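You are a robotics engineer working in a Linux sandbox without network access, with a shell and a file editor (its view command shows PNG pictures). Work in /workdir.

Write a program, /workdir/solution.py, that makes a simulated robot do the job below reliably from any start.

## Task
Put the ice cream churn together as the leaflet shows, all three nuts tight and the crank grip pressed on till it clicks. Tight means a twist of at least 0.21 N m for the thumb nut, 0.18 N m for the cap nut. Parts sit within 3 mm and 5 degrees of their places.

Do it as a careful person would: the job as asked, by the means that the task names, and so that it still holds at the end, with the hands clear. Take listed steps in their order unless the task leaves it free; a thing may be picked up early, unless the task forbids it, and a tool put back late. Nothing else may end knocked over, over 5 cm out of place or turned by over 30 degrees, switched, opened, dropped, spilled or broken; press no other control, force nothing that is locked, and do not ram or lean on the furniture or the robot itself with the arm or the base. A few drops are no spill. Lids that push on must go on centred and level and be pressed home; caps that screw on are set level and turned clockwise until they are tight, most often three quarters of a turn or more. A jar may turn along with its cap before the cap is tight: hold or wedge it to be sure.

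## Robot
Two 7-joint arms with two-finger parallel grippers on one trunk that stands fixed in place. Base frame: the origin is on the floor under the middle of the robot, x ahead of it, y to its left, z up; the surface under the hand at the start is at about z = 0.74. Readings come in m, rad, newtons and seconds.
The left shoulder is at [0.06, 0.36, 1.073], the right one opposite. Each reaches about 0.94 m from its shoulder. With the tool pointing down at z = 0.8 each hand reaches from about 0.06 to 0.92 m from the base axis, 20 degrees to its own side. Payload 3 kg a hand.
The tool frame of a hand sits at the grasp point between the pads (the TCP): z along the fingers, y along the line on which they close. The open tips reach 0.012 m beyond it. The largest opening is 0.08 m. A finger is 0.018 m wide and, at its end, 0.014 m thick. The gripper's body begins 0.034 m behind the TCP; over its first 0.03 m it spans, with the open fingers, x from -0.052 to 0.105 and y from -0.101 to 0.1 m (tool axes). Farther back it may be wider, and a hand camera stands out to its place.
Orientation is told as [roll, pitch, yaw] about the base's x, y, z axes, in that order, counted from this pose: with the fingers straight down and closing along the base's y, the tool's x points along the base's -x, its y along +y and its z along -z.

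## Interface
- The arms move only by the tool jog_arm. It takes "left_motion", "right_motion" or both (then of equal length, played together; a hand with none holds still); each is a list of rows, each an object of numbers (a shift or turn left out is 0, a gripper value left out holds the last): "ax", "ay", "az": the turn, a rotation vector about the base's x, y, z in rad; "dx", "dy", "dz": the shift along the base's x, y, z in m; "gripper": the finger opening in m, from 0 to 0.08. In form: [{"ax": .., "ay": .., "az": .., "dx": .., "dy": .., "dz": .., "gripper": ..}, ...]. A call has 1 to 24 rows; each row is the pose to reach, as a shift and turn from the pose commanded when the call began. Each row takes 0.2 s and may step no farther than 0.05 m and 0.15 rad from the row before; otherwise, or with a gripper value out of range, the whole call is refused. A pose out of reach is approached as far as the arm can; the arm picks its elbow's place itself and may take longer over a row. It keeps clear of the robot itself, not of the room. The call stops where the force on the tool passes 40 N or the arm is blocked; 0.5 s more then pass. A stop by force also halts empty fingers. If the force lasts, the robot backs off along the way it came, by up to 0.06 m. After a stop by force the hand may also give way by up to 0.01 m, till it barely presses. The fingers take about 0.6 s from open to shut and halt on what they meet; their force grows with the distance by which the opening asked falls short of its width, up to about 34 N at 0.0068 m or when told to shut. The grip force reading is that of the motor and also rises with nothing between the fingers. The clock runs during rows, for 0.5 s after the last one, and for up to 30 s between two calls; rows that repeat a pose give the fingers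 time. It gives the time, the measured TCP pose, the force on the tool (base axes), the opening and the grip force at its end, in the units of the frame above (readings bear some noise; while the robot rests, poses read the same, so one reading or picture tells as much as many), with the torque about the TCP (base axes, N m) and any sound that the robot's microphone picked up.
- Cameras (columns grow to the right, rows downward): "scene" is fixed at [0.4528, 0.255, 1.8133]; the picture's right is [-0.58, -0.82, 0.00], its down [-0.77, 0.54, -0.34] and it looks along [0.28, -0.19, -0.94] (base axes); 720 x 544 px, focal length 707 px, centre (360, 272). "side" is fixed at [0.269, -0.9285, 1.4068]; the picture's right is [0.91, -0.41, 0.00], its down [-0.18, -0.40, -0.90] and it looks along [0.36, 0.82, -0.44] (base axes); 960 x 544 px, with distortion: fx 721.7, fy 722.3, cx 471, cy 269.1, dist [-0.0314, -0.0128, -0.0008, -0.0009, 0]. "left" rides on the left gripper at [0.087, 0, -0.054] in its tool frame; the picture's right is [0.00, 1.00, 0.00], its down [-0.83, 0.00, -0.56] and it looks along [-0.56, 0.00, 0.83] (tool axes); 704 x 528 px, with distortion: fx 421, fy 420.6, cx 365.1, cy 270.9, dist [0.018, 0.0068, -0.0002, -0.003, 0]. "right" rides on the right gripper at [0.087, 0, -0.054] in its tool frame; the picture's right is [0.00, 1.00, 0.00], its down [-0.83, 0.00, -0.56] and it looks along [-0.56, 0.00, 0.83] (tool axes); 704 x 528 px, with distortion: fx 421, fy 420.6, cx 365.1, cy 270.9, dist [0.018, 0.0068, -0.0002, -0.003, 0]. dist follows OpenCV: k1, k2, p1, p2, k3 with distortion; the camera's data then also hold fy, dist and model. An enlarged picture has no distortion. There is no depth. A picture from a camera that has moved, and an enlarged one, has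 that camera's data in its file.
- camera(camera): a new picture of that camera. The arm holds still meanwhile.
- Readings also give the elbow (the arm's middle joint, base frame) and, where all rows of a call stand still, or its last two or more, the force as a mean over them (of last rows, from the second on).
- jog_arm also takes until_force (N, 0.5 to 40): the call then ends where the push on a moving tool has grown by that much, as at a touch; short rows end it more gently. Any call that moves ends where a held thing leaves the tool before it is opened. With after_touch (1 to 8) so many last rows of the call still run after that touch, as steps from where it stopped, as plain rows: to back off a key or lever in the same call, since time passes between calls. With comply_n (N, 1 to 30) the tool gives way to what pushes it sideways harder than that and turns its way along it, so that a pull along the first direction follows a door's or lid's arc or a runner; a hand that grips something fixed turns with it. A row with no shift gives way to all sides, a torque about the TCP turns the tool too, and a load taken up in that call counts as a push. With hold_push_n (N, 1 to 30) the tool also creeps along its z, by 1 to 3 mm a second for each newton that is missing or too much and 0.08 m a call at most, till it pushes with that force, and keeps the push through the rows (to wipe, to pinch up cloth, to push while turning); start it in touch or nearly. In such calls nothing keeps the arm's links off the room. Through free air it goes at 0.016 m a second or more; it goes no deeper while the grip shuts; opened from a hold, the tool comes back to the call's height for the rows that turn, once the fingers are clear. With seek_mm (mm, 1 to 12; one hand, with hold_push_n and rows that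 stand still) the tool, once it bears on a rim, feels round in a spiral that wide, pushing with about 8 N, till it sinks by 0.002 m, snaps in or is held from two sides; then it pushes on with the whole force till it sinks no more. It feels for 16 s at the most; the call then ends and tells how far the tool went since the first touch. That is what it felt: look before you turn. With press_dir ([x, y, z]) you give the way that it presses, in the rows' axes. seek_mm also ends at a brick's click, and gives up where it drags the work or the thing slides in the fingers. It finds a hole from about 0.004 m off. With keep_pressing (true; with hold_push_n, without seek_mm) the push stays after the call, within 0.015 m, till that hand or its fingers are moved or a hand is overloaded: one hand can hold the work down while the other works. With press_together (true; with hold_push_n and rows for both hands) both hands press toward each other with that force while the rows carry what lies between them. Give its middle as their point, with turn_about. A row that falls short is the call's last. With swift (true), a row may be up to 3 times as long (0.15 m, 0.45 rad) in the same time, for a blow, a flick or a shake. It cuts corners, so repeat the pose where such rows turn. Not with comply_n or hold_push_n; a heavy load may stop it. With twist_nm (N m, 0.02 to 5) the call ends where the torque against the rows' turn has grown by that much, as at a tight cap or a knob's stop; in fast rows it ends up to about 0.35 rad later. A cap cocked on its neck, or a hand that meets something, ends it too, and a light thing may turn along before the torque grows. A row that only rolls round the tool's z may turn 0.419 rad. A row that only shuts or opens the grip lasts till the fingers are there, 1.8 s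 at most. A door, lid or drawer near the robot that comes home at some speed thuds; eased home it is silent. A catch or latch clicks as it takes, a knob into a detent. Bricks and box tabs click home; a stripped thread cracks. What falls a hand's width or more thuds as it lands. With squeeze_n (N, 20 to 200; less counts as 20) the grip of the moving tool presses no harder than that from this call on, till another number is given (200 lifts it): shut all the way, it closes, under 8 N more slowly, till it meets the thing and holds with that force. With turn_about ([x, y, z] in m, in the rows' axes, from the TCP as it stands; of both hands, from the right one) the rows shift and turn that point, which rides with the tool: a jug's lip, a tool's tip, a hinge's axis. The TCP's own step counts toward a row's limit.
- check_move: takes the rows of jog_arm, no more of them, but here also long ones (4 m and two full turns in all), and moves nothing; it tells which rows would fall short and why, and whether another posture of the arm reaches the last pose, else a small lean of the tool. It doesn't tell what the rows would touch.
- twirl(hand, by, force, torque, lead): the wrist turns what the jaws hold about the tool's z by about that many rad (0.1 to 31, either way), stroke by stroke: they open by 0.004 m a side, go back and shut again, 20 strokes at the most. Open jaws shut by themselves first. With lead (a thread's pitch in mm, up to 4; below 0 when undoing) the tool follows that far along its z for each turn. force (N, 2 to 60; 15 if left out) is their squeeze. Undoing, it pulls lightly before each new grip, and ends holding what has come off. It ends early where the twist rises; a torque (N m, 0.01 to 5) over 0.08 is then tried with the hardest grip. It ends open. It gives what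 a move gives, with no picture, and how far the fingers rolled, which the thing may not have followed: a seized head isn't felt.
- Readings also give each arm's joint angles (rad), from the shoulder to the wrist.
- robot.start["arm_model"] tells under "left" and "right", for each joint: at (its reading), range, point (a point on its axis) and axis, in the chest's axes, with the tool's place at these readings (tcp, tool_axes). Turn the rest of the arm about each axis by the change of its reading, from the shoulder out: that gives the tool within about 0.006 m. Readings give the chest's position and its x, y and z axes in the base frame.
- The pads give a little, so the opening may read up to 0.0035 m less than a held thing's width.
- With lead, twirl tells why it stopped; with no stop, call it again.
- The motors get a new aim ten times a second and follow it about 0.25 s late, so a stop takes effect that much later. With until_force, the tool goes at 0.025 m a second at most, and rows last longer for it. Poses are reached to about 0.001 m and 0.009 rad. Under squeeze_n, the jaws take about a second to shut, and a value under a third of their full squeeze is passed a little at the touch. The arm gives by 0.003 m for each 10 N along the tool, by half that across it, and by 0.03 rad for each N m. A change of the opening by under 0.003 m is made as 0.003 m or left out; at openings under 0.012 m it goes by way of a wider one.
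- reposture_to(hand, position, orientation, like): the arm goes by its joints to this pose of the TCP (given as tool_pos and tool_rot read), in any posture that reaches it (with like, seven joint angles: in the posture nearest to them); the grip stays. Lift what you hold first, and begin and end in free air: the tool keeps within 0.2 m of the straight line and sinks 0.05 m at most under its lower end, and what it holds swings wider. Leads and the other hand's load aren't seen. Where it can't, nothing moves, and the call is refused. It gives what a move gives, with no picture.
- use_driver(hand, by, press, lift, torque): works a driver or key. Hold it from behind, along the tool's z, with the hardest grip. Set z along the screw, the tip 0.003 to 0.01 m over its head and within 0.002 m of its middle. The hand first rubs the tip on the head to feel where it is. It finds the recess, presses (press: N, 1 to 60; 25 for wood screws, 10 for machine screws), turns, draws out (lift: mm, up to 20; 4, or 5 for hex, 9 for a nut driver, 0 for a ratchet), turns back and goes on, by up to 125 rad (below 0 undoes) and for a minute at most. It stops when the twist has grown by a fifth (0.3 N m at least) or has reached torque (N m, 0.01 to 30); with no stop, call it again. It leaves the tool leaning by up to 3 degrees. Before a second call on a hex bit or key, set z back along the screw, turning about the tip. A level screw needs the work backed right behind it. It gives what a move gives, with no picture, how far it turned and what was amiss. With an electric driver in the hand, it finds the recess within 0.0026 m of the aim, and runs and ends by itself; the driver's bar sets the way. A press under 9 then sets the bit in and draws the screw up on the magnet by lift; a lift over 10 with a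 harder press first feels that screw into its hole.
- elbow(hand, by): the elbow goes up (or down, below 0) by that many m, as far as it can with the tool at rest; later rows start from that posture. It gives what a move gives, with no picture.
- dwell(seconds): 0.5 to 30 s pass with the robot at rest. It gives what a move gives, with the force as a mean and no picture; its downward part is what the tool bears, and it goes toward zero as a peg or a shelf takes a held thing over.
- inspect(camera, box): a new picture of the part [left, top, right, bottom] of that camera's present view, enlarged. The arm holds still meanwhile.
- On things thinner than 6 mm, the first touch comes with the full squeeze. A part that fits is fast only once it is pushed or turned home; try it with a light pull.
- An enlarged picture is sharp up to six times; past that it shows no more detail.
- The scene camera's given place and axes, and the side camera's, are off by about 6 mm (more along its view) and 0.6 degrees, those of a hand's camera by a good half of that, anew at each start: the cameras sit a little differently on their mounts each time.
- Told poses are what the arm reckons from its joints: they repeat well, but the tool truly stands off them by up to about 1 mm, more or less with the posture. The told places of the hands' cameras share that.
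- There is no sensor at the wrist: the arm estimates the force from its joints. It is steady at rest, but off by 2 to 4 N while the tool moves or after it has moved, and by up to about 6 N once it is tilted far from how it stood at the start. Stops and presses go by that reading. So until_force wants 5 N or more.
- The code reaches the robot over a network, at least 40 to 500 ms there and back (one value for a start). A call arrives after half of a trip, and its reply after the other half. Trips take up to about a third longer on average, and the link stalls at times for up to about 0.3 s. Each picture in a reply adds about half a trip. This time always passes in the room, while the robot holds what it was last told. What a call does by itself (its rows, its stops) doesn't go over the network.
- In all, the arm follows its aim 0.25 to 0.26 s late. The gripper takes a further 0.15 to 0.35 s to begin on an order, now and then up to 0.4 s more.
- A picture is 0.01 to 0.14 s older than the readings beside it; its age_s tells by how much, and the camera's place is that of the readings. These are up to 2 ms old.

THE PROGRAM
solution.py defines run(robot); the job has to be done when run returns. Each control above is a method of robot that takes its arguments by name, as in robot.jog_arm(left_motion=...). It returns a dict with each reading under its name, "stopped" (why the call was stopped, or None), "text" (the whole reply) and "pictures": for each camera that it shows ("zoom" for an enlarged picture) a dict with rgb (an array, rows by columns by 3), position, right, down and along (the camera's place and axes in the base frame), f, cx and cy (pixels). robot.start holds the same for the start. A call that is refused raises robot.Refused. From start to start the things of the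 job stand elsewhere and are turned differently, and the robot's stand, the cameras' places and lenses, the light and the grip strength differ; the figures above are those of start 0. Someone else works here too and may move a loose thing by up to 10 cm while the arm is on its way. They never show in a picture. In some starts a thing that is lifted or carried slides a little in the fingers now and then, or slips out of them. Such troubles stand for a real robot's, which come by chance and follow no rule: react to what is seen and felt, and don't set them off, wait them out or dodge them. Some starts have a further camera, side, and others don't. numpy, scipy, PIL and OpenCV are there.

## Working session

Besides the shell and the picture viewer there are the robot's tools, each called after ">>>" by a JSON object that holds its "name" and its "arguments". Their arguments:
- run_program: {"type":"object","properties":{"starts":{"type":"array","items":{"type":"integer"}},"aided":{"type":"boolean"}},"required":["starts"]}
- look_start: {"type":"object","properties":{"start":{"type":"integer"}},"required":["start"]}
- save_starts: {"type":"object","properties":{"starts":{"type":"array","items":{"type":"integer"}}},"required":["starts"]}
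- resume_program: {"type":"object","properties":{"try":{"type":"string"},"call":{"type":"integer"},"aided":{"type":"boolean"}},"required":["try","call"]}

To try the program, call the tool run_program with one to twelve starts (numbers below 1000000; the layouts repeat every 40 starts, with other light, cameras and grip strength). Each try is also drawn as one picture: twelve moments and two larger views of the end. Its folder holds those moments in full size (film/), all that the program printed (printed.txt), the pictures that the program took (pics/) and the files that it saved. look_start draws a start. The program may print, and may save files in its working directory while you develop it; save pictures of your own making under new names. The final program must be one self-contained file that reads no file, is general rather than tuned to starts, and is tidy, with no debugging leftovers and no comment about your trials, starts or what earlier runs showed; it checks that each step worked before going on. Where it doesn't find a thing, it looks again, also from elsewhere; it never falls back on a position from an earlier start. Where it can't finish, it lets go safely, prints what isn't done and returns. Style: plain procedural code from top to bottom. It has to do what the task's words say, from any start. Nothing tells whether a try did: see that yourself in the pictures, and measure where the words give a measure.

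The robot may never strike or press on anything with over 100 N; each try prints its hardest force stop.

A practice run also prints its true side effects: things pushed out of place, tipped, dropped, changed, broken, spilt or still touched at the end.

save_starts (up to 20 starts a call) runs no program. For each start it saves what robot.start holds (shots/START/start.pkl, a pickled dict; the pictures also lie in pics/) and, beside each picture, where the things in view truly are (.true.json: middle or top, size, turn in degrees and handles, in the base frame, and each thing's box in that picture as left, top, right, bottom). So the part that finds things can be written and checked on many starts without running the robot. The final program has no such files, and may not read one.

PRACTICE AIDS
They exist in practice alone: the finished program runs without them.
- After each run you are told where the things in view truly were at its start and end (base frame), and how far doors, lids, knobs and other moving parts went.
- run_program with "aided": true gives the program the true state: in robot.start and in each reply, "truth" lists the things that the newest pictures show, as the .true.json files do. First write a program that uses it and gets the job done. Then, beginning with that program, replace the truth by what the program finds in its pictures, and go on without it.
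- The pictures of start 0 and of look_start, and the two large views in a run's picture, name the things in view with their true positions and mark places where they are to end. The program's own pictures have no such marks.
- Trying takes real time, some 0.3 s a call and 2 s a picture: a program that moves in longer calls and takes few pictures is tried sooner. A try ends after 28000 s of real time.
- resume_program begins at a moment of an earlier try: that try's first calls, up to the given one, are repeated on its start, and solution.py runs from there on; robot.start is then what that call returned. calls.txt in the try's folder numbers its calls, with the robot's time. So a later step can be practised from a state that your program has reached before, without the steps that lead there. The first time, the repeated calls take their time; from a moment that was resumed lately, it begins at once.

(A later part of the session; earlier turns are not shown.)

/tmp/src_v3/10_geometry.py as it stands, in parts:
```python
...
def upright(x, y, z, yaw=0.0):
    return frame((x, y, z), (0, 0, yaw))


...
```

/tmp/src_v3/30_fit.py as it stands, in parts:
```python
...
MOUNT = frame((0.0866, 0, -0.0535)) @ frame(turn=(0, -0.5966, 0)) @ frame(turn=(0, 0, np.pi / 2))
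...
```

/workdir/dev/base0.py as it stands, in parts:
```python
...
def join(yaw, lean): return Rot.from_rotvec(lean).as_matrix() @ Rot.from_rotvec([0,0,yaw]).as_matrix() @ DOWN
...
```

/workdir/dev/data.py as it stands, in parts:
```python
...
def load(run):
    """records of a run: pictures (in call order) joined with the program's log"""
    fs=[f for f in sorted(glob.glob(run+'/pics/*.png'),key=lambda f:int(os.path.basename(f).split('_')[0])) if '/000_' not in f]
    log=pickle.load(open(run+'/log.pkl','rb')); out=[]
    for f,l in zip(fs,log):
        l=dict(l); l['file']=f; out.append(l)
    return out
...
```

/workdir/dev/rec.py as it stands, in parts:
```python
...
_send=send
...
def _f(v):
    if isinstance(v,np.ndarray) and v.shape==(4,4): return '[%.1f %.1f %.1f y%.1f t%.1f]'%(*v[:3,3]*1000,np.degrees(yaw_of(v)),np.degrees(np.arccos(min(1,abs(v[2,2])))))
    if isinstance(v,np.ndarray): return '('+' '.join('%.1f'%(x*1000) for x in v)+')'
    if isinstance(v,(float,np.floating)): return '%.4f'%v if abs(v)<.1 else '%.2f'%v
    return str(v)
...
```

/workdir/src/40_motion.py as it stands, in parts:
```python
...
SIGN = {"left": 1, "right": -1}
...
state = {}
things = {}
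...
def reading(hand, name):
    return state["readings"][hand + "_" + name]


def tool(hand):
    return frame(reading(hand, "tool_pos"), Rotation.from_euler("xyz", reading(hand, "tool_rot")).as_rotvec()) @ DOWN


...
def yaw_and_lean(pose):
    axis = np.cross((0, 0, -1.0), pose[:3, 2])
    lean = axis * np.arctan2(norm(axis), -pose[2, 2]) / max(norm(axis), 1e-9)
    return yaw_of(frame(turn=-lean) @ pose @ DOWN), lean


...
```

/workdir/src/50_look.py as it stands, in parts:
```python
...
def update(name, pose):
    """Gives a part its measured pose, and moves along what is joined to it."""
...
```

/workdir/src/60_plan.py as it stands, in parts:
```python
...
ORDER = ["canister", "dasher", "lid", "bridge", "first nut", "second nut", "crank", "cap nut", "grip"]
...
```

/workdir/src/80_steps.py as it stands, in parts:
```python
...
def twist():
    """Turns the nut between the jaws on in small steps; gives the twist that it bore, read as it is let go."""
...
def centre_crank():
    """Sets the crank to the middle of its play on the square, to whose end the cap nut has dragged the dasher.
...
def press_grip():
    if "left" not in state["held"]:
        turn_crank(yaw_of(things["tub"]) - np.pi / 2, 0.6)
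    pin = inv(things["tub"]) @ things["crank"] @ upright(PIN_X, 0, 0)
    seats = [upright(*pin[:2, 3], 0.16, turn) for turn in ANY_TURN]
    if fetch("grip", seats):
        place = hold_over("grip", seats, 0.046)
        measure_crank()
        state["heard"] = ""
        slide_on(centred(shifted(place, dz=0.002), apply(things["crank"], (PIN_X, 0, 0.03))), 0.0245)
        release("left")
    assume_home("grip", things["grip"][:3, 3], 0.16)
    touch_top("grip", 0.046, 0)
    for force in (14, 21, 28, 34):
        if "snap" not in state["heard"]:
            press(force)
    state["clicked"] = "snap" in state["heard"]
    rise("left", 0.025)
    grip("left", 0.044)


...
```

```bash
cd /workdir; grep -v '^ *$' runs/044_start55/printed.txt | grep -v '  near' | awk '/put on the crank/{f=1} f' | cut -c1-190 | head -90
```

```text
265 t844 == put on the crank 
268 t847 close tub 0.56 [729.2 181.8 740.0 y-83.4 t0.0] off=(-1.2 1.2 -0.0) all=0.56  ERR(-0.8 -1.2 0.0) -0.4
268 t847 plan move crank 1.72 right [720.0 -20.0 740.0 y-62.6 t0.0]  ERR(-78.8 81.0 0.0) -0.6
272 t857 close crank 0.76 [798.5 -101.2 740.0 y-61.9 t0.0] off=(3.0 2.8 -0.0) all=0.76  ERR(-0.3 -0.1 -0.0) 0.1
278 t866 pick crank 0.0272 [798.5 -101.2 740.0 y-61.9 t0.0] hand=right cost=0.66 lean=0.0000 x=0.0000  ERR(-0.3 -0.1 -0.0) 0.1
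281 t870 held crank 0.60 [720.3 -19.4 760.7 y-62.5 t0.5] off=(-0.2 0.4 -0.5) turn=(-2.8 9.4 -0.6)  ERR(-0.1 1.8 -0.3) -1.5
290 t888 close crank 0.80 [719.3 -21.0 740.0 y-61.7 t0.0] off=(-1.2 -0.9 -0.0) all=0.80  ERR(-1.1 0.2 -0.0) -0.7
296 t896 pick crank 0.0270 [719.3 -21.0 740.0 y-61.7 t0.0] hand=left cost=-0.10 lean=0.0000 x=0.0000  ERR(-1.1 0.2 -0.0) -0.7
300 t904 held crank 0.71 [729.7 181.7 930.3 y-173.5 t2.8] off=(-0.2 0.2 0.4) turn=(-5.0 46.9 -0.1)  ERR(0.9 -0.5 0.3) -0.5
301 t904 track bridge 0.66 [728.5 183.2 876.0 y97.1 t0.0] off=(0.1 2.4 -0.0)  ERR(-0.5 0.2 -0.0) 0.1
302 t904 shaft dasher 0.74 [726.7 181.4 758.0 y97.8 t0.7] off=(1.4 1.0 -0.0)  ERR(-2.3 -0.6 -0.0) -0.2
309 t917 slide crank [728.8 182.9 889.3 y-172.0 t0.2] short=-0.0002 force=(2.5 3.1 2.6)  ERR(-0.0 0.7 -40.7) 1.0
314 t923 crank crank 0.79 [726.7 182.7 889.6 y-158.8 t8.4]  ERR(0.6 -0.1 8.6) -0.8
314 t923 == tighten the cap nut 
317 t930 crank crank 0.75 [727.7 182.1 889.7 y-158.9 t7.5]  ERR(1.6 -0.6 8.7) -0.9
317 t930 turn 0.70 
320 t933 close tub 0.55 [729.4 181.8 740.0 y-83.5 t0.0] off=(0.2 -0.0 -0.0) all=0.55  ERR(-0.6 -1.2 0.0) -0.5
320 t933 plan move cap nut 0.60 right [660.0 -120.0 740.0 y53.8 t0.0]  ERR(-26.0 -1.0 0.0) 20.8
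324 t941 close cap nut 0.86 [685.9 -119.2 740.0 y-26.7 t0.0] off=(2.1 -0.1 -0.0) all=0.86  ERR(-0.1 -0.2 -0.0) 0.3
330 t950 pick cap nut 0.0264 [685.9 -119.2 740.0 y-26.7 t0.0] hand=right cost=-0.25 lean=0.0000 x=0.0000  ERR(-0.1 -0.2 -0.0) 0.3
333 t956 held cap nut 0.74 [661.4 -119.6 760.1 y53.4 t0.8] off=(-0.3 -0.1 0.5) turn=(-1.8 -14.4 -0.1)  ERR(0.4 -0.6 0.1) 0.4
342 t972 close cap nut 0.82 [658.7 -119.3 740.0 y53.5 t0.0] off=(-0.8 0.5 -0.0) all=0.82  ERR(-1.3 -0.3 -0.0) -0.5
345 t978 pick cap nut 0.0264 [658.7 -119.3 740.0 y53.5 t0.0] hand=left cost=0.11 lean=0.0000 x=0.0000  ERR(-1.3 -0.3 -0.0) -0.5
348 t985 held cap nut 0.56 [729.1 181.4 930.8 y6.3 t0.4] off=(0.0 -0.1 0.0) turn=(4.9 6.3 -0.1)  ERR(-0.9 0.4 -0.2) -13.7
349 t985 track bridge 0.63 [728.3 179.9 876.0 y97.3 t0.0] off=(-0.3 -0.9 -0.0)  ERR(-0.7 -3.1 -0.0) 0.3
350 t985 shaft dasher 0.85 [726.8 181.4 758.0 y97.8 t0.5] off=(-1.0 0.2 -0.0)  ERR(-2.2 -1.6 -0.0) -14.2
357 t995 slide cap nut [727.5 183.0 906.6 y6.5 t0.1] short=-0.0004 force=(-0.2 2.4 1.1)  ERR(-2.5 2.0 -23.4) -13.5
366 t1075 twirl cap nut (727.9 182.9 923.0) None 
367 t1136 twirl cap nut (727.7 182.0 921.4) None 
  [stop] 368 the twist at the wrist rose to the torque asked for
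368 t1180 twirl cap nut (728.2 181.7 920.5) the twist at the wrist rose to the torque asked for 
382 t1195 twist 0.0400 0.47 0.15 steps=10 
  [stop] 393 the grip shut on nothing
393 t1221 twirl cap nut (731.7 175.3 914.8) the grip shut on nothing 
422 t1252 twist -0.11 0.25 0.25 steps=25 
  [stop] 424 the jaws are shut, and hold nothing
424 t1255 twirl cap nut (731.9 176.5 915.0) the jaws are shut, and hold nothing 
458 t1288 twist 0.35 0.10 0.10 steps=30 
  [stop] 460 the jaws are shut, and hold nothing
460 t1290 twirl cap nut (731.3 176.2 915.5) the jaws are shut, and hold nothing 
494 t1327 twist 0.0700 0.18 0.19 steps=30 
  [stop] 495 the jaws are shut, and hold nothing
495 t1329 twirl cap nut (731.4 176.6 916.0) the jaws are shut, and hold nothing 
529 t1363 twist 0.0700 0.12 0.12 steps=30 
  [stop] 531 the jaws are shut, and hold nothing
531 t1366 twirl cap nut (731.4 176.5 915.8) the jaws are shut, and hold nothing 
565 t1400 twist 0.21 0.0200 0.0300 steps=30 
  [stop] 566 the jaws are shut, and hold nothing
566 t1402 twirl cap nut (731.6 176.2 916.1) the jaws are shut, and hold nothing 
600 t1437 twist 0.25 0.23 0.24 steps=30 
  [stop] 601 the jaws are shut, and hold nothing
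601 t1439 twirl cap nut (731.5 176.3 916.3) the jaws are shut, and hold nothing 
635 t1473 twist 0.0400 0.0400 0.0400 steps=30 
  [stop] 636 the jaws are shut, and hold nothing
636 t1475 twirl cap nut (731.4 176.6 916.0) the jaws are shut, and hold nothing 
670 t1510 twist 0.13 0.11 0.0900 steps=30 
  [stop] 671 the jaws are shut, and hold nothing
671 t1512 twirl cap nut (731.1 176.6 916.5) the jaws are shut, and hold nothing 
705 t1546 twist 0.21 0.15 0.15 steps=30 
Setback while trying to tighten the cap nut: the cap nut does not come tight
705 t1546 == tighten the cap nut 
  [text] 708 right hand out of reach, approached as far as the arm can: row 6 (row 6: joint 5 at its end (1 is at the shoulder); short by 0.01 m and 0.0 rad)
715 t1564 crank crank 0.35 [728.4 181.0 889.6 y89.4 t7.9]  ERR(-0.3 -24.1 0.6) -6.6
Setback while trying to tighten the cap nut: the crank is not to be seen on the shaft
715 t1564 == tighten the cap nut 
720 t1573 crank crank 0.34 [728.1 179.8 889.9 y87.2 t8.5]  ERR(-0.6 -25.3 0.9) -8.8
Setback while trying to tighten the cap nut: the crank is not to be seen on the shaft
720 t1573 == tighten the cap nut 
725 t1582 crank crank 0.37 [727.8 180.6 889.8 y83.9 t12.1]  ERR(-0.9 -24.6 0.8) -12.1
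Setback while trying to tighten the cap nut: the crank is not to be seen on the shaft
725 t1582 == tighten the cap nut 
730 t1590 crank crank 0.34 [727.9 182.0 889.6 y-154.6 t3.1]  ERR(-0.8 -23.1 0.6) 109.4
Setback while trying to tighten the cap nut: the crank is not to be seen on the shaft
730 t1590 == tighten the cap nut 
735 t1599 crank crank 0.36 [726.7 183.5 889.8 y105.6 t8.6]  ERR(-2.0 -21.6 0.8) 9.6
Setback while trying to tighten the cap nut: the crank is not to be seen on the shaft
Not done: tighten the cap nut; press on the grip; set the crank square
END 7 seated
```

```bash
cd /workdir; ls runs/044_start55 runs/044_start55/film; sed -n 364,396p runs/044_start55/calls.txt | cut -c1-260; cat runs/044_start55/film/*.txt 2>/dev/null | head
```

```text
runs/044_start55:
calls.txt
film
film.png
log.pkl
pics
printed.txt
solution.py

runs/044_start55/film:
00_0s.png
01_48s.png
02_74s.png
03_123s.png
04_182s.png
05_228s.png
06_326s.png
07_553s.png
08_909s.png
09_1262s.png
10_1399s.png
11_1611s.png
364 1010.7 s jog_arm
365 1011.9 s jog_arm
366 1075.0 s twirl
367 1136.1 s twirl
368 1180.5 s twirl
369 1181.3 s jog_arm
370 1182.5 s jog_arm
371 1183.7 s jog_arm
372 1184.6 s jog_arm
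373 1185.6 s jog_arm
374 1186.6 s jog_arm
375 1187.6 s jog_arm
376 1188.5 s jog_arm
377 1189.5 s jog_arm
378 1190.5 s jog_arm
379 1191.5 s jog_arm
380 1192.4 s jog_arm
381 1193.4 s jog_arm
382 1194.6 s jog_arm
383 1195.8 s jog_arm
384 1197.9 s jog_arm
385 1199.1 s jog_arm
386 1203.7 s jog_arm
387 1205.1 s jog_arm
388 1210.5 s jog_arm
389 1213.6 s jog_arm
390 1216.0 s jog_arm
391 1218.5 s jog_arm
392 1219.3 s jog_arm
393 1221.3 s twirl
394 1225.1 s jog_arm
395 1226.3 s jog_arm
396 1227.0 s jog_arm
```

View /workdir/runs/044_start55/film.png

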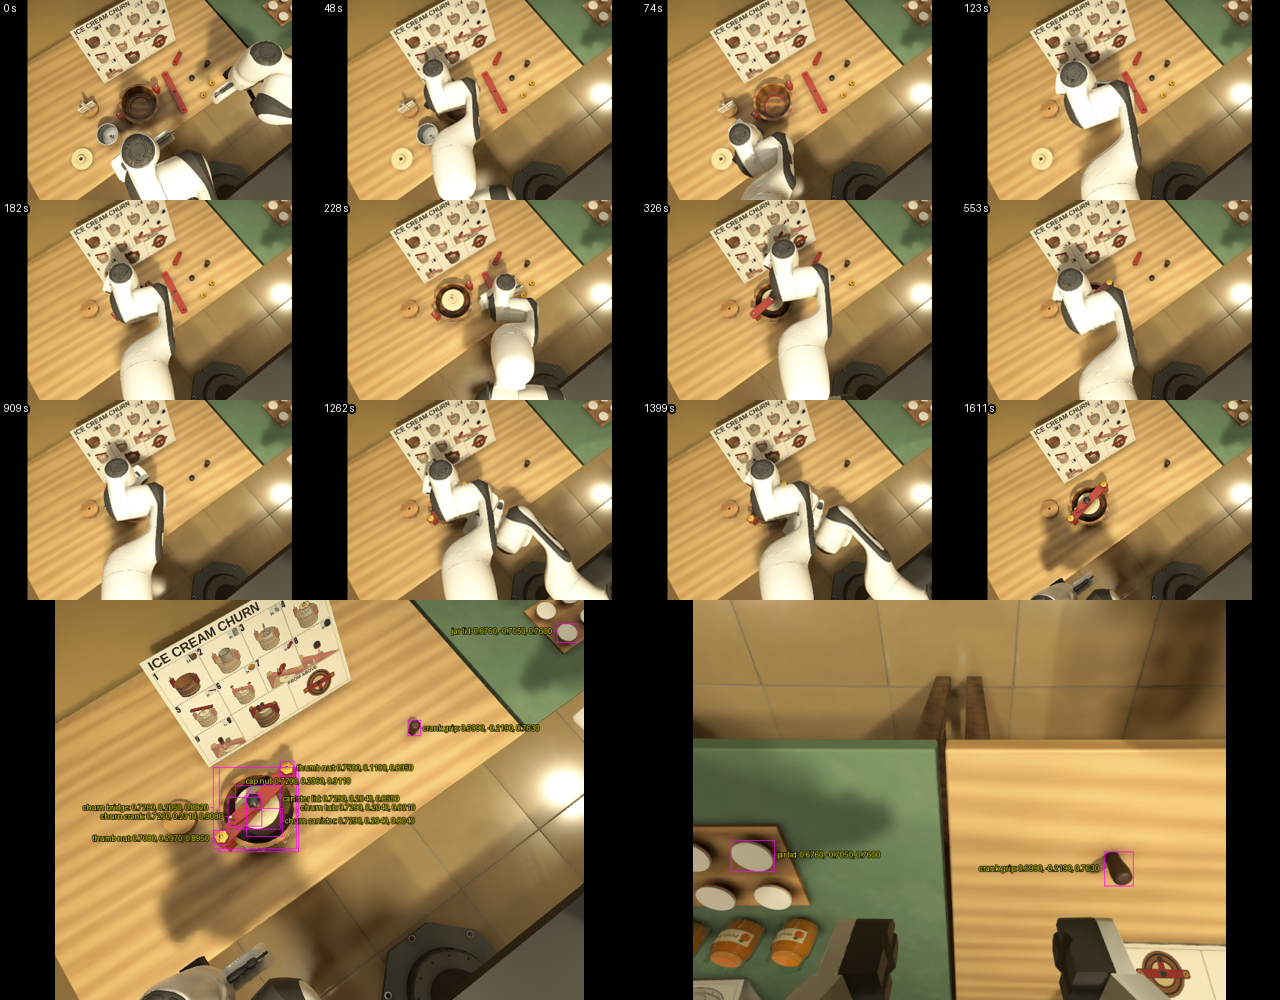

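```bash
cd /workdir; for s in 42 52 53 54 56 57 58 59 60 61 62; do echo "--- $s"; grep -v '^ *$' runs/044_start$s/printed.txt | awk '/== tighten the cap nut/{f=1} /== press on the grip/{f=0} f' | grep -E 'twirl|twist|confirm|slide|Setback' | grep -v 'stop\]' | cut -c1-150 | sed 's/the twist at the wrist rose to the torque asked for/ROSE/'; done
```

```text
--- 42
316 t890 slide cap nut [760.5 146.9 906.8 y55.4 t0.2] short=-0.0002 force=(2.2 -4.0 1.3)  ERR(-4.5 1.9 -25.2) -0.6
325 t972 twirl cap nut (759.5 145.2 924.6) None 
326 t1035 twirl cap nut (759.5 144.7 926.0) None 
327 t1080 twirl cap nut (759.6 144.3 925.9) ROSE 
336 t1092 twist -0.0300 0.32 0.0400 steps=5 
346 t1129 twirl cap nut (760.0 144.7 922.8) ROSE 
357 t1142 twist 0.0400 0.52 0.16 steps=7 
363 t1156 confirm cap nut 0.81 [758.0 146.3 901.0 y-49.6 t0.0] off=(-1.8 2.1 -0.0)  ERR(-1.0 0.3 1.0) -0.6
--- 52
Setback while trying to tighten the cap nut: the cap nut slipped out of the fingers
489 t1380 slide cap nut [734.4 159.7 906.6 y62.1 t0.2] short=-0.0004 force=(-0.7 1.9 -0.4)  ERR(-0.6 0.7 -21.4) -14.9
498 t1463 twirl cap nut (733.9 159.7 926.5) None 
499 t1525 twirl cap nut (733.5 159.5 924.8) None 
500 t1564 twirl cap nut (733.6 158.9 924.0) ROSE 
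510 t1581 twist -0.15 0.20 -0.0700 steps=6 
520 t1670 twirl cap nut (735.4 158.6 922.6) ROSE 
527 t1680 twist -0.14 0.20 -0.0300 steps=3 
528 t1734 twirl cap nut (735.6 154.5 923.1) ROSE 
535 t1745 twist -0.19 0.19 -0.0400 steps=3 
536 t1774 twirl cap nut (735.6 154.2 922.8) ROSE 
542 t1784 twist -0.11 0.26 0.0600 steps=2 
543 t1826 twirl cap nut (735.2 153.6 924.8) ROSE 
557 t1847 twist -0.13 0.23 0.0200 steps=10 
558 t1864 twirl cap nut (735.0 153.7 925.1) ROSE 
582 t1899 twist -0.0400 0.33 -0.0800 steps=20 
588 t1913 confirm cap nut 0.72 [734.6 154.0 901.0 y-57.6 t0.0] off=(-0.3 0.2 -0.0)  ERR(-0.4 -0.0 -0.0) -0.6
--- 53
384 t978 slide cap nut [763.6 173.9 906.3 y3.6 t0.1] short=-0.0007 force=(-1.6 -1.1 6.4)  ERR(-1.4 -1.1 -24.7) -0.4
393 t1059 twirl cap nut (762.9 172.7 922.1) None 
394 t1120 twirl cap nut (763.4 172.6 920.1) None 
395 t1165 twirl cap nut (763.7 172.3 919.7) ROSE 
404 t1176 twist -0.0100 0.35 0.0500 steps=5 
415 t1212 twirl cap nut (763.9 172.6 912.8) ROSE 
438 t1239 twist 0.0700 0.48 0.0300 steps=19 
444 t1252 confirm cap nut 0.72 [762.6 173.1 901.0 y-43.4 t0.0] off=(-1.4 1.1 -0.0)  ERR(-0.4 0.1 1.0) 0.6
--- 54
383 t1021 slide cap nut [771.1 177.4 906.4 y8.9 t0.1] short=-0.0006 force=(0.0 0.8 0.2)  ERR(-0.9 -0.6 -25.6) -0.1
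392 t1102 twirl cap nut (771.1 177.1 924.3) None 
393 t1164 twirl cap nut (771.5 176.5 922.6) None 
394 t1211 twirl cap nut (771.2 175.8 922.5) ROSE 
410 t1230 twist 0.0500 0.39 0.0800 steps=12 
420 t1264 twirl cap nut (771.4 175.8 917.0) ROSE 
429 t1275 twist 0.0400 0.43 0.12 steps=5 
435 t1288 confirm cap nut 0.80 [770.6 176.4 901.0 y-36.5 t0.0] off=(-1.2 1.0 -0.0)  ERR(-0.4 -0.6 1.0) -0.5
--- 56
329 t980 slide cap nut [759.6 141.7 906.6 y53.6 t0.1] short=-0.0004 force=(-0.9 -1.3 1.2)  ERR(0.6 -0.3 -24.4) -0.4
338 t1064 twirl cap nut (758.5 140.9 921.4) None 
339 t1126 twirl cap nut (757.6 140.4 918.8) None 
340 t1171 twirl cap nut (758.9 139.8 919.4) ROSE 
374 t1217 twist -0.0800 0.24 -0.24 steps=30 
384 t1259 twirl cap nut (759.6 137.7 919.2) ROSE 
402 t1286 twist -0.0300 0.34 -0.19 steps=14 
408 t1298 confirm cap nut 0.73 [758.2 138.5 901.0 y-13.5 t0.0] off=(-1.2 0.6 -0.0)  ERR(-0.8 -0.5 -0.0) -0.5
--- 57
318 t991 slide cap nut [750.5 142.2 906.3 y-119.1 t0.2] short=-0.0007 force=(0.3 -0.2 -0.2)  ERR(0.5 0.2 -25.7) -0.1
327 t1076 twirl cap nut (749.8 143.1 922.4) None 
328 t1139 twirl cap nut (749.6 142.5 919.2) None 
329 t1185 twirl cap nut (751.0 142.2 919.2) ROSE 
337 t1196 twist 0.0000 0.41 0.20 steps=4 
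338 t1212 twirl cap nut (751.6 142.7 919.5) ROSE 
345 t1220 twist 0.0500 0.62 0.29 steps=3 
355 t1260 twirl cap nut (751.3 139.3 919.1) ROSE 
371 t1282 twist 0.12 0.46 0.0500 steps=12 
377 t1295 confirm cap nut 0.77 [751.2 139.4 901.0 y15.9 t0.0] off=(-0.1 0.5 0.0)  ERR(0.2 0.4 1.0) -0.1
--- 58
385 t1053 slide cap nut [758.0 142.1 906.2 y-53.9 t0.1] short=-0.0008 force=(2.4 -1.9 2.0)  ERR(-3.0 0.1 -25.8) -0.9
394 t1136 twirl cap nut (758.0 140.7 921.1) None 
395 t1199 twirl cap nut (757.6 141.1 919.1) None 
396 t1244 twirl cap nut (758.4 140.2 919.4) ROSE 
402 t1252 twist 0.23 0.65 0.44 steps=2 
403 t1266 twirl cap nut (760.8 138.0 919.1) ROSE 
415 t1279 twist 0.0200 0.39 -0.0600 steps=8 
425 t1318 twirl cap nut (759.8 134.1 917.4) ROSE 
432 t1328 twist 0.0400 0.38 0.0700 steps=3 
438 t1342 confirm cap nut 0.66 [758.2 137.7 901.0 y-33.9 t0.0] off=(-3.4 2.0 -0.0)  ERR(0.2 -0.3 1.0) 0.1
Setback while trying to tighten the cap nut: the cap nut does not sit in its place
Setback while trying to tighten the cap nut: neither hand can get at the cap nut
476 t1431 twirl cap nut (760.1 137.3 915.7) ROSE 
485 t1441 twist 0.0900 0.53 0.17 steps=5 
496 t1481 twirl cap nut (759.3 136.6 916.4) ROSE 
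504 t1491 twist 0.21 0.54 0.13 steps=4 
510 t1503 confirm cap nut 0.64 [758.4 136.7 901.0 y25.8 t0.0] off=(-0.6 1.0 -0.0)  ERR(-0.6 -0.3 1.0) -1.2
--- 59
269 t777 slide cap nut [746.8 149.0 906.5 y-13.3 t0.1] short=-0.0005 force=(-1.5 3.1 -2.6)  ERR(-0.2 0.0 -24.5) -0.3
278 t859 twirl cap nut (744.8 148.4 922.6) None 
279 t923 twirl cap nut (743.9 148.5 920.9) None 
280 t970 twirl cap nut (745.0 148.9 920.8) ROSE 
291 t983 twist -0.0400 0.31 -0.0700 steps=7 
301 t1019 twirl cap nut (745.0 145.3 918.9) ROSE 
311 t1034 twist -0.0200 0.35 -0.11 steps=6 
317 t1046 confirm cap nut 0.72 [744.4 146.9 901.0 y-31.1 t0.0] off=(-0.7 1.9 -0.0)  ERR(-0.6 -0.1 -0.0) -0.1
--- 60
331 t929 slide cap nut [695.6 137.3 906.2 y6.5 t0.4] short=-0.0008 force=(1.2 -1.1 0.8)  ERR(0.6 -0.7 -24.8) -0.5
340 t1012 twirl cap nut (696.5 136.6 921.9) None 
341 t1075 twirl cap nut (695.8 138.7 920.1) None 
342 t1121 twirl cap nut (695.8 137.6 918.8) ROSE 
352 t1134 twist -0.0300 0.35 0.15 steps=6 
353 t1147 twirl cap nut (696.3 137.3 918.8) ROSE 
364 t1160 twist -0.0900 0.33 0.17 steps=7 
365 t1172 twirl cap nut (696.9 137.3 918.9) ROSE 
380 t1191 twist 0.0400 0.39 0.0600 steps=11 
390 t1227 twirl cap nut (697.6 136.5 917.8) ROSE 
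399 t1238 twist 0.12 0.51 0.15 steps=5 
405 t1250 confirm cap nut 0.76 [696.2 137.4 901.0 y-39.6 t0.0] off=(-1.7 1.4 -0.0)  ERR(-0.8 1.4 -0.0) -0.6
--- 61
405 t1451 slide cap nut [759.3 154.0 905.6 y49.2 t0.3] short=-0.0014 force=(1.5 -1.8 3.2)  ERR(-0.7 -1.0 -24.4) 0.2
414 t1532 twirl cap nut (759.5 152.7 924.1) None 
415 t1594 twirl cap nut (759.0 152.9 921.7) None 
416 t1631 twirl cap nut (758.9 151.8 921.2) it turns too hard, or the strokes slip, at about 0.27 N m 
438 t1659 twist -0.0500 0.32 0.0100 steps=18 
448 t1709 twirl cap nut (760.3 151.6 922.7) ROSE 
465 t1731 twist -0.0800 0.29 -0.0600 steps=13 
471 t1744 confirm cap nut 0.77 [759.6 152.0 901.0 y-52.2 t0.0] off=(-1.0 0.2 0.0)  ERR(-0.4 0.0 1.0) -0.2
--- 62
340 t944 slide cap nut [742.9 175.4 906.3 y-5.5 t0.2] short=-0.0007 force=(0.4 1.0 7.2)  ERR(-1.1 0.4 -25.7) 0.5
349 t1024 twirl cap nut (742.3 175.2 922.1) None 
350 t1086 twirl cap nut (742.5 175.0 920.0) None 
351 t1130 twirl cap nut (743.1 176.3 920.3) ROSE 
359 t1143 twist -0.0100 0.38 0.11 steps=4 
370 t1182 twirl cap nut (743.5 175.5 913.5) ROSE 
380 t1195 twist -0.0200 0.37 -0.0300 steps=6 
386 t1207 confirm cap nut 0.78 [742.0 175.2 901.0 y9.8 t0.0] off=(-0.9 -0.6 -0.0)  ERR(-1.0 1.2 1.0) -0.2
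```

```bash
cd /workdir; grep -v '^ *$' runs/044_start53/printed.txt | grep -v '  near' | awk '/== place the tub/{f=1} /== tighten the first/{f=0} f' | cut -c1-170; echo; grep -v '^ *$' runs/044_start58/printed.txt | grep -v '  near' | awk '/== seat the canister/{f=1} /== seat the dasher/{f=0} f' | cut -c1-170
```

```text
5 t7 == place the tub 
8 t16 close tub 0.57 [733.0 152.6 740.0 y-91.8 t0.0] off=(0.4 -1.5 0.0) all=0.57  ERR(1.0 -0.4 0.0) 0.2
8 t16 plan tub tub 1.95 [763.0 182.6 740.0 y-91.8 t0.0] shift=(30.0 30.0 0.0)  ERR(31.0 29.6 0.0) 0.2
11 t28 close tub 0.59 [733.2 148.8 740.0 y-91.1 t0.0] off=(0.2 -3.8 0.0) all=0.59  ERR(1.2 -4.2 0.0) 0.9
17 t37 pick tub 0.0106 [733.2 148.8 740.0 y-91.1 t0.0] hand=left cost=1.29 lean=0.30 x=-0.0208  ERR(1.2 -4.2 0.0) 0.9
23 t48 close tub 0.57 [765.9 175.2 740.0 y-85.6 t0.0] off=(4.6 -2.6 0.0) all=0.57  ERR(-0.1 -0.8 0.0) 0.4
23 t48 plan tub tub 0.27 [765.9 175.2 740.0 y-85.6 t0.0] shift=(0.0 0.0 0.0)  ERR(-0.1 -0.8 0.0) 0.4
23 t48 == seat the canister 
26 t55 close canister 0.73 [633.8 349.6 740.0 y-0.0 t0.0] off=(0.7 -1.1 -0.0) all=0.73  ERR(-0.2 -1.4 -0.0)
32 t64 pick canister 0.0040 [633.8 349.6 740.0 y-0.0 t0.0] hand=left cost=-0.33 lean=0.0000 x=0.0000  ERR(-0.2 -1.4 -0.0)
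36 t71 held canister 0.72 [766.0 173.3 860.1 y-70.8 t0.8] off=(-0.1 -0.7 -0.5) turn=(4.8 -10.6 0.6)  ERR(-0.0 -1.7 0.1)
37 t71 track tub 0.60 [765.4 175.0 740.0 y-85.6 t0.0] off=(-0.5 -0.3 0.0)  ERR(-0.6 -1.0 0.0) 0.4
46 t92 slide canister [765.8 174.8 754.0 y-70.7 t0.1] short=-0.0000 force=(0.4 0.8 -1.4)  ERR(-0.2 -0.2 -106.0)
49 t95 confirm canister 0.66 [765.4 174.8 754.0 y-70.7 t0.0] off=(-0.5 -0.4 -0.0)  ERR(-0.6 -0.2 -0.0)
49 t95 == seat the dasher 
52 t99 close tub 0.57 [766.1 175.2 740.0 y-85.6 t0.0] off=(0.2 -0.1 0.0) all=0.57  ERR(0.1 -0.8 0.0) 0.4
55 t103 close dasher 0.70 [763.5 351.0 744.0 y77.0 t0.0] off=(1.1 0.3 -0.0) all=0.70  ERR(-0.5 0.0 -0.0) 0.0
58 t109 pick dasher 0.0136 [763.5 351.0 744.0 y77.0 t0.0] hand=left cost=-0.43 lean=0.0000 x=0.0000  ERR(-0.5 0.0 -0.0) 0.0
61 t115 held dasher 0.63 [766.7 174.3 872.7 y94.2 t0.7] off=(-0.1 -0.1 0.0) turn=(-1.1 -3.7 -0.6)  ERR(0.7 -1.7 -0.3) 0.2
62 t115 track tub 0.57 [765.4 174.9 740.0 y-85.6 t0.0] off=(-0.7 -0.3 0.0)  ERR(-0.6 -1.1 0.0) 0.4
71 t138 slide dasher [765.5 174.7 758.1 y94.6 t0.3] short=0.0001 force=(-1.2 0.5 -1.1)  ERR(-0.5 -1.3 -114.9) 0.6
74 t140 shaft dasher 0.70 [765.6 174.8 758.0 y98.2 t0.6] off=(-0.8 1.2 -0.0)  ERR(0.6 -1.2 -0.0) 3.2
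74 t140 == press on the lid 
77 t144 close tub 0.60 [766.2 175.2 740.0 y-85.4 t0.0] off=(0.1 0.0 0.0) all=0.60  ERR(0.2 -0.8 0.0) 0.6
80 t149 close lid 0.63 [734.6 508.1 740.0 y0.0 t0.0] off=(1.0 -2.1 -0.0) all=0.63  ERR(-0.4 -0.9 -0.0)
86 t159 pick lid 0.0307 [734.6 508.1 740.0 y0.0 t0.0] hand=left cost=-0.39 lean=0.0000 x=0.0000  ERR(-0.4 -0.9 -0.0)
90 t166 held lid 0.66 [766.8 173.6 926.7 y-55.4 t0.6] off=(-0.7 -0.2 0.8) turn=(-2.2 -4.3 -0.1)  ERR(-0.2 -1.4 -0.3)
91 t166 track tub 0.70 [766.7 175.6 740.0 y-85.5 t0.0] off=(0.5 0.4 0.0)  ERR(0.7 -0.4 0.0) 0.5
92 t166 shaft dasher 0.0000 [765.7 174.8 758.0 y98.4 t0.6] off=(0.0 -0.0 -0.0)  ERR(0.7 -1.2 -0.0) 3.4
96 t177 slide lid [764.5 176.2 869.1 y-55.4 t0.2] short=-0.0064 force=(-0.8 -0.6 1.2)  ERR(-2.5 1.2 -57.9)
111 t198 press 15 (766.3 175.1 886.6) (-5.2 1.0 15.8) 
112 t201 press 22 (766.3 175.1 886.4) (-5.7 2.0 21.7) 
113 t204 press 29 (766.3 175.2 886.3) (-8.0 2.2 29.2) 
Setback while trying to press on the lid: the lid does not go home
115 t206 == press on the lid 
119 t212 find lid 0.0000 None all=0.00 
119 t212 find lid 0.0000 None all=0.00 
119 t212 find lid 0.0000 None all=0.00 
119 t212 find lid 0.0000 None all=0.00 
122 t219 calibrate right 0.72 
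124 t221 find lid 0.0000 None all=0.00 
124 t221 find lid 0.0000 None all=0.00 
124 t221 find lid 0.0000 None all=0.00 
124 t221 find lid 0.0000 None all=0.00 
128 t227 close tub 0.59 [765.9 175.2 740.0 y-85.5 t0.0] off=(-0.3 -0.0 0.0) all=0.59  ERR(-0.1 -0.8 0.0) 0.5
129 t227 churn lid 0.83 [767.5 174.8 847.1 y-84.8 t3.2]  ERR(0.5 -0.2 1.1)
139 t248 press 15 (766.2 174.1 886.6) (-5.3 -1.0 14.5) 
140 t251 press 22 (766.7 173.8 886.6) (-8.7 1.7 21.9) 
141 t254 press 29 (766.6 173.8 886.2) (-11.5 2.3 28.9) 
Setback while trying to press on the lid: the lid does not go home
143 t257 == press on the lid 
147 t263 find lid 0.0000 None all=0.00 
147 t263 find lid 0.0000 None all=0.00 
147 t263 find lid 0.0000 None all=0.00 
147 t263 find lid 0.0000 None all=0.00 
150 t269 find lid 0.0000 None all=0.00 
150 t269 find lid 0.0000 None all=0.00 
150 t269 find lid 0.0000 None all=0.00 
150 t269 find lid 0.0000 None all=0.00 
154 t275 close tub 0.60 [766.1 175.3 740.0 y-85.5 t0.0] off=(0.1 0.2 0.0) all=0.60  ERR(0.1 -0.7 0.0) 0.5
155 t275 churn lid 0.82 [767.6 175.6 845.3 y-85.6 t0.8]  ERR(0.6 0.6 -1.7)
164 t296 press 15 (765.7 174.8 884.0) (-5.5 -0.7 15.2) 
165 t298 press 22 (765.8 174.8 883.9) (-8.2 0.2 21.9) 
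166 t302 press 29 (765.8 174.8 883.9) (-11.3 1.1 28.6) 
170 t306 confirm lid 0.57 [766.4 174.9 847.5 y-85.6 t0.0] off=(0.8 -0.0 -0.0)  ERR(-0.6 -1.1 0.5)
170 t306 == lay on the bridge 
173 t308 close tub 0.58 [766.2 175.4 740.0 y-85.4 t0.0] off=(0.2 0.0 0.0) all=0.58  ERR(0.2 -0.6 0.0) 0.6
176 t312 close bridge 0.69 [753.0 -2.0 740.0 y1.3 t0.0] off=(1.8 -2.3 -0.0) all=0.69  ERR(0.0 0.0 -0.0) 0.3
182 t321 pick bridge 0.0318 [753.0 -2.0 740.0 y1.3 t0.0] hand=left cost=2.30 lean=0.0000 x=-0.0600  ERR(0.0 0.0 -0.0) 0.3
185 t327 held bridge 0.88 [766.6 174.3 925.8 y-85.0 t0.3] off=(-0.7 -0.2 1.9) turn=(1.6 10.1 -5.0)  ERR(-0.4 -0.7 -2.2) 0.0
186 t327 track tub 0.54 [765.8 174.8 740.0 y-84.8 t0.0] off=(-0.5 -0.5 0.0)  ERR(-0.2 -1.2 0.0) 1.2
192 t341 slide bridge [766.4 175.0 874.8 y-85.5 t0.4] short=-0.0015 force=(-1.5 -1.3 1.1)  ERR(-0.6 -0.0 -53.2) -0.5
195 t344 confirm bridge 0.59 [766.9 171.9 876.0 y-85.5 t0.0] off=(0.6 -3.5 -0.0)  ERR(-0.1 -4.1 -0.0) 0.5
Setback while trying to lay on the bridge: the bridge does not sit in its place
195 t344 == lay on the bridge 
199 t351 find bridge 0.11 [887.2 301.3 740.0 y79.7 t0.0] all=0.11  ERR(120.2 125.3 -136.0) -14.3
199 t351 find bridge 0.11 [887.2 301.3 740.0 y79.7 t0.0] all=0.11  ERR(120.2 125.3 -136.0) -14.3
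199 t351 find bridge 0.11 [887.2 301.3 740.0 y79.7 t0.0] all=0.11  ERR(120.2 125.3 -136.0) -14.3
199 t351 find bridge 0.11 [887.2 301.3 740.0 y79.7 t0.0] all=0.11  ERR(120.2 125.3 -136.0) -14.3
202 t361 find bridge 0.0000 None all=0.00 
202 t361 find bridge 0.0000 None all=0.00 
202 t361 find bridge 0.0000 None all=0.00 
202 t361 find bridge 0.0000 None all=0.00 
206 t368 close tub 0.43 [765.2 175.5 740.0 y-86.0 t0.0] off=(-1.0 0.1 -0.0) all=0.43  ERR(-0.8 -0.5 0.0) -0.0
207 t368 churn bridge 0.88 [766.4 175.8 874.6 y-85.6 t0.7]  ERR(-0.6 -0.2 -1.4) 0.4
209 t374 confirm bridge 0.65 [765.8 176.6 876.0 y-85.7 t0.0] off=(0.6 1.1 -0.0)  ERR(-1.2 0.6 -0.0) 0.3

8 t17 == seat the canister 
11 t24 close canister 0.62 [607.5 364.8 740.0 y-0.0 t0.0] off=(-3.0 -0.3 -0.0) all=0.62  ERR(-0.5 -2.2 -0.0)
17 t34 pick canister 0.0040 [607.5 364.8 740.0 y-0.0 t0.0] hand=left cost=-0.47 lean=0.0000 x=-0.0309  ERR(-0.5 -2.2 -0.0)
21 t42 held canister 0.72 [760.3 137.8 856.9 y-23.0 t0.2] off=(-0.1 -0.7 0.3) turn=(-0.8 -5.7 0.5)  ERR(1.3 -2.2 -2.1)
22 t42 track tub 0.75 [758.1 137.5 740.0 y-82.0 t0.0] off=(-1.7 -2.7 0.0)  ERR(1.1 -2.5 0.0) 1.0
28 t59 slide canister [759.5 139.6 762.3 y-22.9 t0.1] short=0.0084 force=(-0.3 -1.6 0.4)  ERR(0.5 -0.4 -96.7)
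34 t66 slide canister [760.6 139.2 762.8 y-22.9 t0.2] short=0.0089 force=(0.5 -1.1 -0.5)  ERR(1.6 -0.8 -96.2)
38 t71 slide canister [760.8 141.1 763.7 y-22.5 t0.2] short=0.0097 force=(0.1 -3.3 1.6)  ERR(1.8 1.1 -95.3)
44 t78 slide canister [759.4 140.2 762.2 y-22.5 t0.2] short=0.0082 force=(0.7 -2.6 0.6)  ERR(0.4 0.2 -96.8)
51 t88 slide canister [758.5 140.0 754.4 y-23.0 t0.2] short=0.0005 force=(1.8 -1.3 0.0)  ERR(-0.5 -0.0 -104.6)
54 t91 confirm canister 0.59 [756.6 138.9 754.0 y-23.0 t0.0] off=(-3.3 -1.3 -0.0)  ERR(-1.4 -1.1 -0.0)
Setback while trying to seat the canister: the canister does not sit in its place
54 t91 == seat the canister 
58 t98 find canister 0.33 [820.6 295.3 784.9 y39.3 t90.0] all=0.25 0.19 0.33  ERR(62.6 155.3 30.9)
58 t98 find canister 0.33 [820.6 295.3 784.9 y39.3 t90.0] all=0.25 0.19 0.33  ERR(62.6 155.3 30.9)
58 t98 find canister 0.33 [820.6 295.3 784.9 y39.3 t90.0] all=0.25 0.19 0.33  ERR(62.6 155.3 30.9)
58 t98 find canister 0.33 [820.6 295.3 784.9 y39.3 t90.0] all=0.25 0.19 0.33  ERR(62.6 155.3 30.9)
61 t124 calibrate right 0.74 
63 t126 find canister 0.26 [884.1 2.4 740.0 y0.0 t0.0] all=0.26 0.17 0.18  ERR(126.1 -137.6 -14.0)
63 t126 find canister 0.26 [884.1 2.4 740.0 y0.0 t0.0] all=0.26 0.17 0.18  ERR(126.1 -137.6 -14.0)
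63 t126 find canister 0.26 [884.1 2.4 740.0 y0.0 t0.0] all=0.26 0.17 0.18  ERR(126.1 -137.6 -14.0)
63 t126 find canister 0.26 [884.1 2.4 740.0 y0.0 t0.0] all=0.26 0.17 0.18  ERR(126.1 -137.6 -14.0)
67 t150 close tub 0.70 [759.7 140.3 740.0 y-83.0 t0.0] off=(-0.1 0.1 0.0) all=0.70  ERR(2.7 0.3 0.0) -0.0
68 t150 churn canister 0.90 [762.3 145.1 750.7 y-82.7 t2.7]  ERR(4.3 5.1 -3.3)
71 t158 close canister 0.72 [761.1 142.8 750.5 y-82.7 t2.7] off=(-1.3 -2.3 -0.1) all=0.72  ERR(3.1 2.8 -3.5)
74 t162 close canister 0.71 [761.9 143.9 750.6 y-82.7 t2.7] off=(0.8 1.1 0.1) all=0.71  ERR(3.9 3.9 -3.4)
74 t162 plan move canister inf None None 
Setback while trying to seat the canister: neither hand can get at the canister
74 t162 == seat the canister 
78 t170 find canister 0.26 [727.9 390.8 784.9 y26.9 t90.0] all=0.26 0.26 0.23  ERR(-30.1 250.8 30.9)
78 t170 find canister 0.26 [727.9 390.8 784.9 y26.9 t90.0] all=0.26 0.26 0.23  ERR(-30.1 250.8 30.9)
78 t170 find canister 0.26 [727.9 390.8 784.9 y26.9 t90.0] all=0.26 0.26 0.23  ERR(-30.1 250.8 30.9)
78 t170 find canister 0.26 [727.9 390.8 784.9 y26.9 t90.0] all=0.26 0.26 0.23  ERR(-30.1 250.8 30.9)
81 t196 find canister 0.24 [852.6 -39.9 784.9 y33.5 t90.0] all=0.24 0.18 0.24  ERR(94.6 -179.9 30.9)
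81 t196 find canister 0.24 [852.6 -39.9 784.9 y33.5 t90.0] all=0.24 0.18 0.24  ERR(94.6 -179.9 30.9)
81 t196 find canister 0.24 [852.6 -39.9 784.9 y33.5 t90.0] all=0.24 0.18 0.24  ERR(94.6 -179.9 30.9)
81 t196 find canister 0.24 [852.6 -39.9 784.9 y33.5 t90.0] all=0.24 0.18 0.24  ERR(94.6 -179.9 30.9)
85 t219 close tub 0.70 [759.9 140.1 740.0 y-83.2 t0.0] off=(0.2 -0.3 0.0) all=0.70  ERR(2.9 0.1 0.0) -0.2
86 t219 churn canister 0.84 [764.4 147.7 750.6 y-83.0 t4.8]  ERR(6.4 7.7 -3.4)
89 t227 close canister 0.65 [761.7 146.1 750.4 y-83.0 t4.8] off=(-2.6 -1.6 -0.2) all=0.65  ERR(3.7 6.1 -3.6)
92 t231 close canister 0.59 [762.5 146.9 750.5 y-83.0 t4.8] off=(0.8 0.8 0.1) all=0.59  ERR(4.5 6.9 -3.5)
98 t240 pick canister 0.0043 [762.5 146.9 750.5 y-83.0 t4.8] hand=left cost=1.47 lean=0.0843 x=0.0000  ERR(4.5 6.9 -3.5)
101 t245 held canister 0.69 [760.3 131.5 859.7 y-98.1 t4.9] off=(-0.1 0.7 -2.3) turn=(-10.2 -81.9 -1.0)  ERR(-0.7 -6.5 2.7)
102 t245 track tub 0.73 [758.5 137.8 740.0 y-82.5 t0.0] off=(-1.4 -2.3 0.0)  ERR(0.5 -2.2 0.0) 0.5
108 t264 slide canister [759.5 140.1 754.5 y-98.3 t0.2] short=0.0003 force=(0.6 -1.2 3.5)  ERR(-1.5 3.1 -102.5)
111 t267 confirm canister 0.58 [759.9 140.3 754.0 y-98.3 t0.0] off=(0.0 0.3 -0.0)  ERR(0.9 -0.7 -0.0)
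```

```bash
cd /workdir; cat dev/exp_play.py dev/exp_48.py; grep -h 'press 34' runs/*/printed.txt | head -3; grep -h -A1 'press 28' runs/044*/printed.txt | head; for s in 42 52 53 54 56 57 58 59 60 61 62; do grep -v '^ *$' runs/044_start$s/printed.txt | awk '/== press on the grip/{f=1} f' | grep -E ' press [0-9]|snap' | cut -c1-70 | tr '\n' '|'; echo; done
```

```text
def show(tag):
    r=send('camera',camera='left'); T={t['name']:t for t in r['truth']}
    print(tag,' '.join('%s y%.0f'%(n[-6:],T[n]['yaw']) for n in ('dasher','churn crank','cap nut') if n in T),
          'Tz %.2f'%reading('left','wrist_torque')[2],'hand %.1f'%np.degrees(yaw_and_lean(tool('left'))[0]),'z %.4f'%tool('left')[2,3],'F',reading('left','wrist_force'),reading('right','wrist_force'))
def run(robot):
    state.update({"robot": robot, "readings": robot.start, "heard":"", "held":{}})
    things['cap nut']=upright(*tool('left')[:2,3],.901)
    centre_crank(); show('centred')
    grip('right',0.034); show('fork open')
    print(twist()); show('twisted')
    print(twist()); show('twisted')
    jog("left", [{"gripper": 0.0}], squeeze_n=200); show('gripped')
    for i in range(8):
        jog("left", [{"az": -0.04}] * 2); show('cw %d'%i)
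        if reading('left','wrist_torque')[2]>0.6: break
    grip('left',0.042); show('open')
    rise('left',0.1); state['forked']=True; unfork(); show('up')
    move('left',hand_pose(0.62,0.18,0.92,0,-0.5)); show('low')
    move('left',hand_pose(0.47,0.42,1.03)); show('parked')
    print(' '*1500)

def _again(step):
    def f():
        state['setbacks']=max(state['setbacks'],1); step()
    return f
STEPS[:]=[(t,n,_again(f)) for t,n,f in STEPS[:1]+STEPS[2:3]]
  [text] 408 heard: snap|
691 t2135 press 14 (683.1 136.5 959.1) (-1.6 1.8 13.9) |  [text] 692 heard: snap|692 t2138 press 21 (683.5 135.7 958.2) (-3.4 1.9 20.5) |
  [text] 496 heard: snap|496 t1344 press 14 (712.8 151.7 958.0) (-3.0 -2.6 14.3) |
  [text] 473 heard: snap|
  [text] 453 heard: snap|
434 t1403 press 14 (701.3 118.5 959.5) (-1.2 -0.4 14.0) |  [text] 435 heard: snap|435 t1407 press 21 (700.9 117.9 958.6) (-3.2 -1.3 21.4) |
565 t1599 press 14 (708.8 114.9 959.4) (-2.8 -1.1 15.5) |  [text] 566 heard: snap|566 t1602 press 21 (708.6 114.2 958.2) (-3.1 -0.9 20.3) |
373 t1139 press 14 (694.8 124.6 959.3) (-0.6 2.4 13.6) |  [text] 374 heard: snap|374 t1142 press 21 (694.9 124.1 958.2) (-4.1 2.1 21.0) |
  [text] 462 heard: snap|
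526 t1841 press 14 (709.8 132.5 959.3) (-1.3 -1.3 14.8) |  [text] 527 heard: snap|527 t1844 press 21 (709.9 131.6 958.5) (-2.5 -2.1 19.7) |
446 t1308 press 14 (692.4 154.3 959.2) (-2.5 -2.4 14.5) |  [text] 447 heard: snap|447 t1311 press 21 (692.2 154.3 957.9) (-4.3 -2.7 21.4) |
```

```bash
cd /workdir; sed -i 's/for force in (14, 21, 28, 34):/for force in (14, 21, 27, 30):/' src/80_steps.py; cat > dev/verbose.py <<'EOF'

# ---- verbose resume helper
def show(tag):
    r=_send('camera',camera='left'); T={t['name']:t for t in r['truth']}
    L,R=tool('left'),tool('right')
    print('%-9s'%tag,' '.join('%s %.0f'%(n[-5:],T[n]['yaw']) for n in ('dasher','churn crank','cap nut','churn bridge') if n in T),
          'nut',[round(1000*v) for v in T['cap nut']['centre']] if 'cap nut' in T else None,
          '| L',_f(L[:3,3]),'%.1f'%np.degrees(yaw_and_lean(L)[0]),'o%.1f'%(1000*reading('left','opening')),'Tz %.2f'%reading('left','wrist_torque')[2],reading('left','wrist_force'),
          '| R',_f(R[:3,3]),'o%.1f'%(1000*reading('right','opening')),reading('right','wrist_force'),flush=True)
_send_v=send
def send(control, **a):
    r=_send_v(control, **a)
    if state.get('verbose') and control in ('jog_arm','twirl'):
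        rows=a.get('left_motion') or a.get('right_motion') or [{}]
        show(('L' if 'left_motion' in a or control=='twirl' else 'R')+' '+('twirl' if control=='twirl' else 'grip' if list(rows[0])==['gripper'] else 'push' if 'hold_push_n' in a else 'x%d'%len(rows)))
    return r
def restore(robot,run,call):
    import glob
    log=_pk.load(open(glob.glob('/workdir/runs/%s/log.pkl'%run)[0],'rb'))
    rec=[l for l in log if l['call']<=call]
    robot.start['pictures']={h:robot.camera(camera=h)['pictures'][h] for h in SIGN}
    state.update({"robot": robot, "readings": robot.start, "back": 0.9,"held": {}, "seated": ORDER[:7], "forked": True, "clicked": False, "heard": "",
                  "setbacks": 0, "aim": None, "failed poses": [], "empty spots": [],'width':.0264,
                  "mount":{h:([l['mount'] for l in rec if l['hand']==h] or [MOUNT])[-1] for h in SIGN}})
    things.update({k:v.copy() for k,v in rec[-1]['things'].items()})
EOF
cat > dev/exp_55.py <<'EOF'
def run(robot):
    restore(robot,'044_start55',368)
    state['verbose']=True
    show('start')
    print(twist())
    things['cap nut']=upright(*tool('left')[:2,3],.901)
    centre_crank()
    print(' '*2500)
EOF
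dev/mk dev/verbose.py dev/exp_55.py
```

```text
1894 solution.py
```

>>> {"name": "resume_program", "arguments": {"try": "044_start55", "call": 368, "aided": true}}

```text
start 55: the program ran to its end; ended at 1220 s after 49 calls; force stops 0; side effects: none; picture: runs/045_start55/film.png
truly, at the start (base frame, m): churn tub middle [0.71, 0.166, 0.821], turned -87.0 degrees; churn canister middle [0.675, 0.349, 0.79], turned -83.0 degrees; dasher middle [0.84, 0.364, 0.82], turned -91.0 degrees; canister lid middle [0.668, 0.509, 0.753], turned -56.0 degrees; churn bridge middle [0.678, -0.008, 0.746], turned -10.0 degrees; churn crank middle [0.811, -0.124, 0.758], turned -62.0 degrees; thumb nut middle [0.585, -0.11, 0.747], turned -116.0 degrees; thumb nut middle [0.61, -0.181, 0.747], turned -82.0 degrees; cap nut middle [0.686, -0.119, 0.75], turned -117.0 degrees; crank grip middle [0.699, -0.219, 0.763], turned -81.0 degrees
truly, at the end (base frame, m): churn tub middle [0.73, 0.182, 0.821], turned -83.0 degrees; churn canister middle [0.73, 0.183, 0.804], turned -76.0 degrees; dasher middle [0.73, 0.183, 0.834], turned -71.0 degrees; canister lid middle [0.73, 0.183, 0.859], turned -125.0 degrees; churn bridge middle [0.729, 0.183, 0.882], turned -83.0 degrees; churn crank middle [0.706, 0.172, 0.908], turned -154.0 degrees; thumb nut middle [0.742, 0.087, 0.895], turned 158.0 degrees; thumb nut middle [0.718, 0.278, 0.895], turned -162.0 degrees; cap nut middle [0.729, 0.183, 0.911], turned -86.0 degrees; crank grip middle [0.699, -0.219, 0.763], turned -81.0 degrees; dasher stand middle [0.84, 0.364, 0.751], turned -91.0 degrees; churn leaflet middle [1.0, 0.029, 0.873], turned -92.0 degrees
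```

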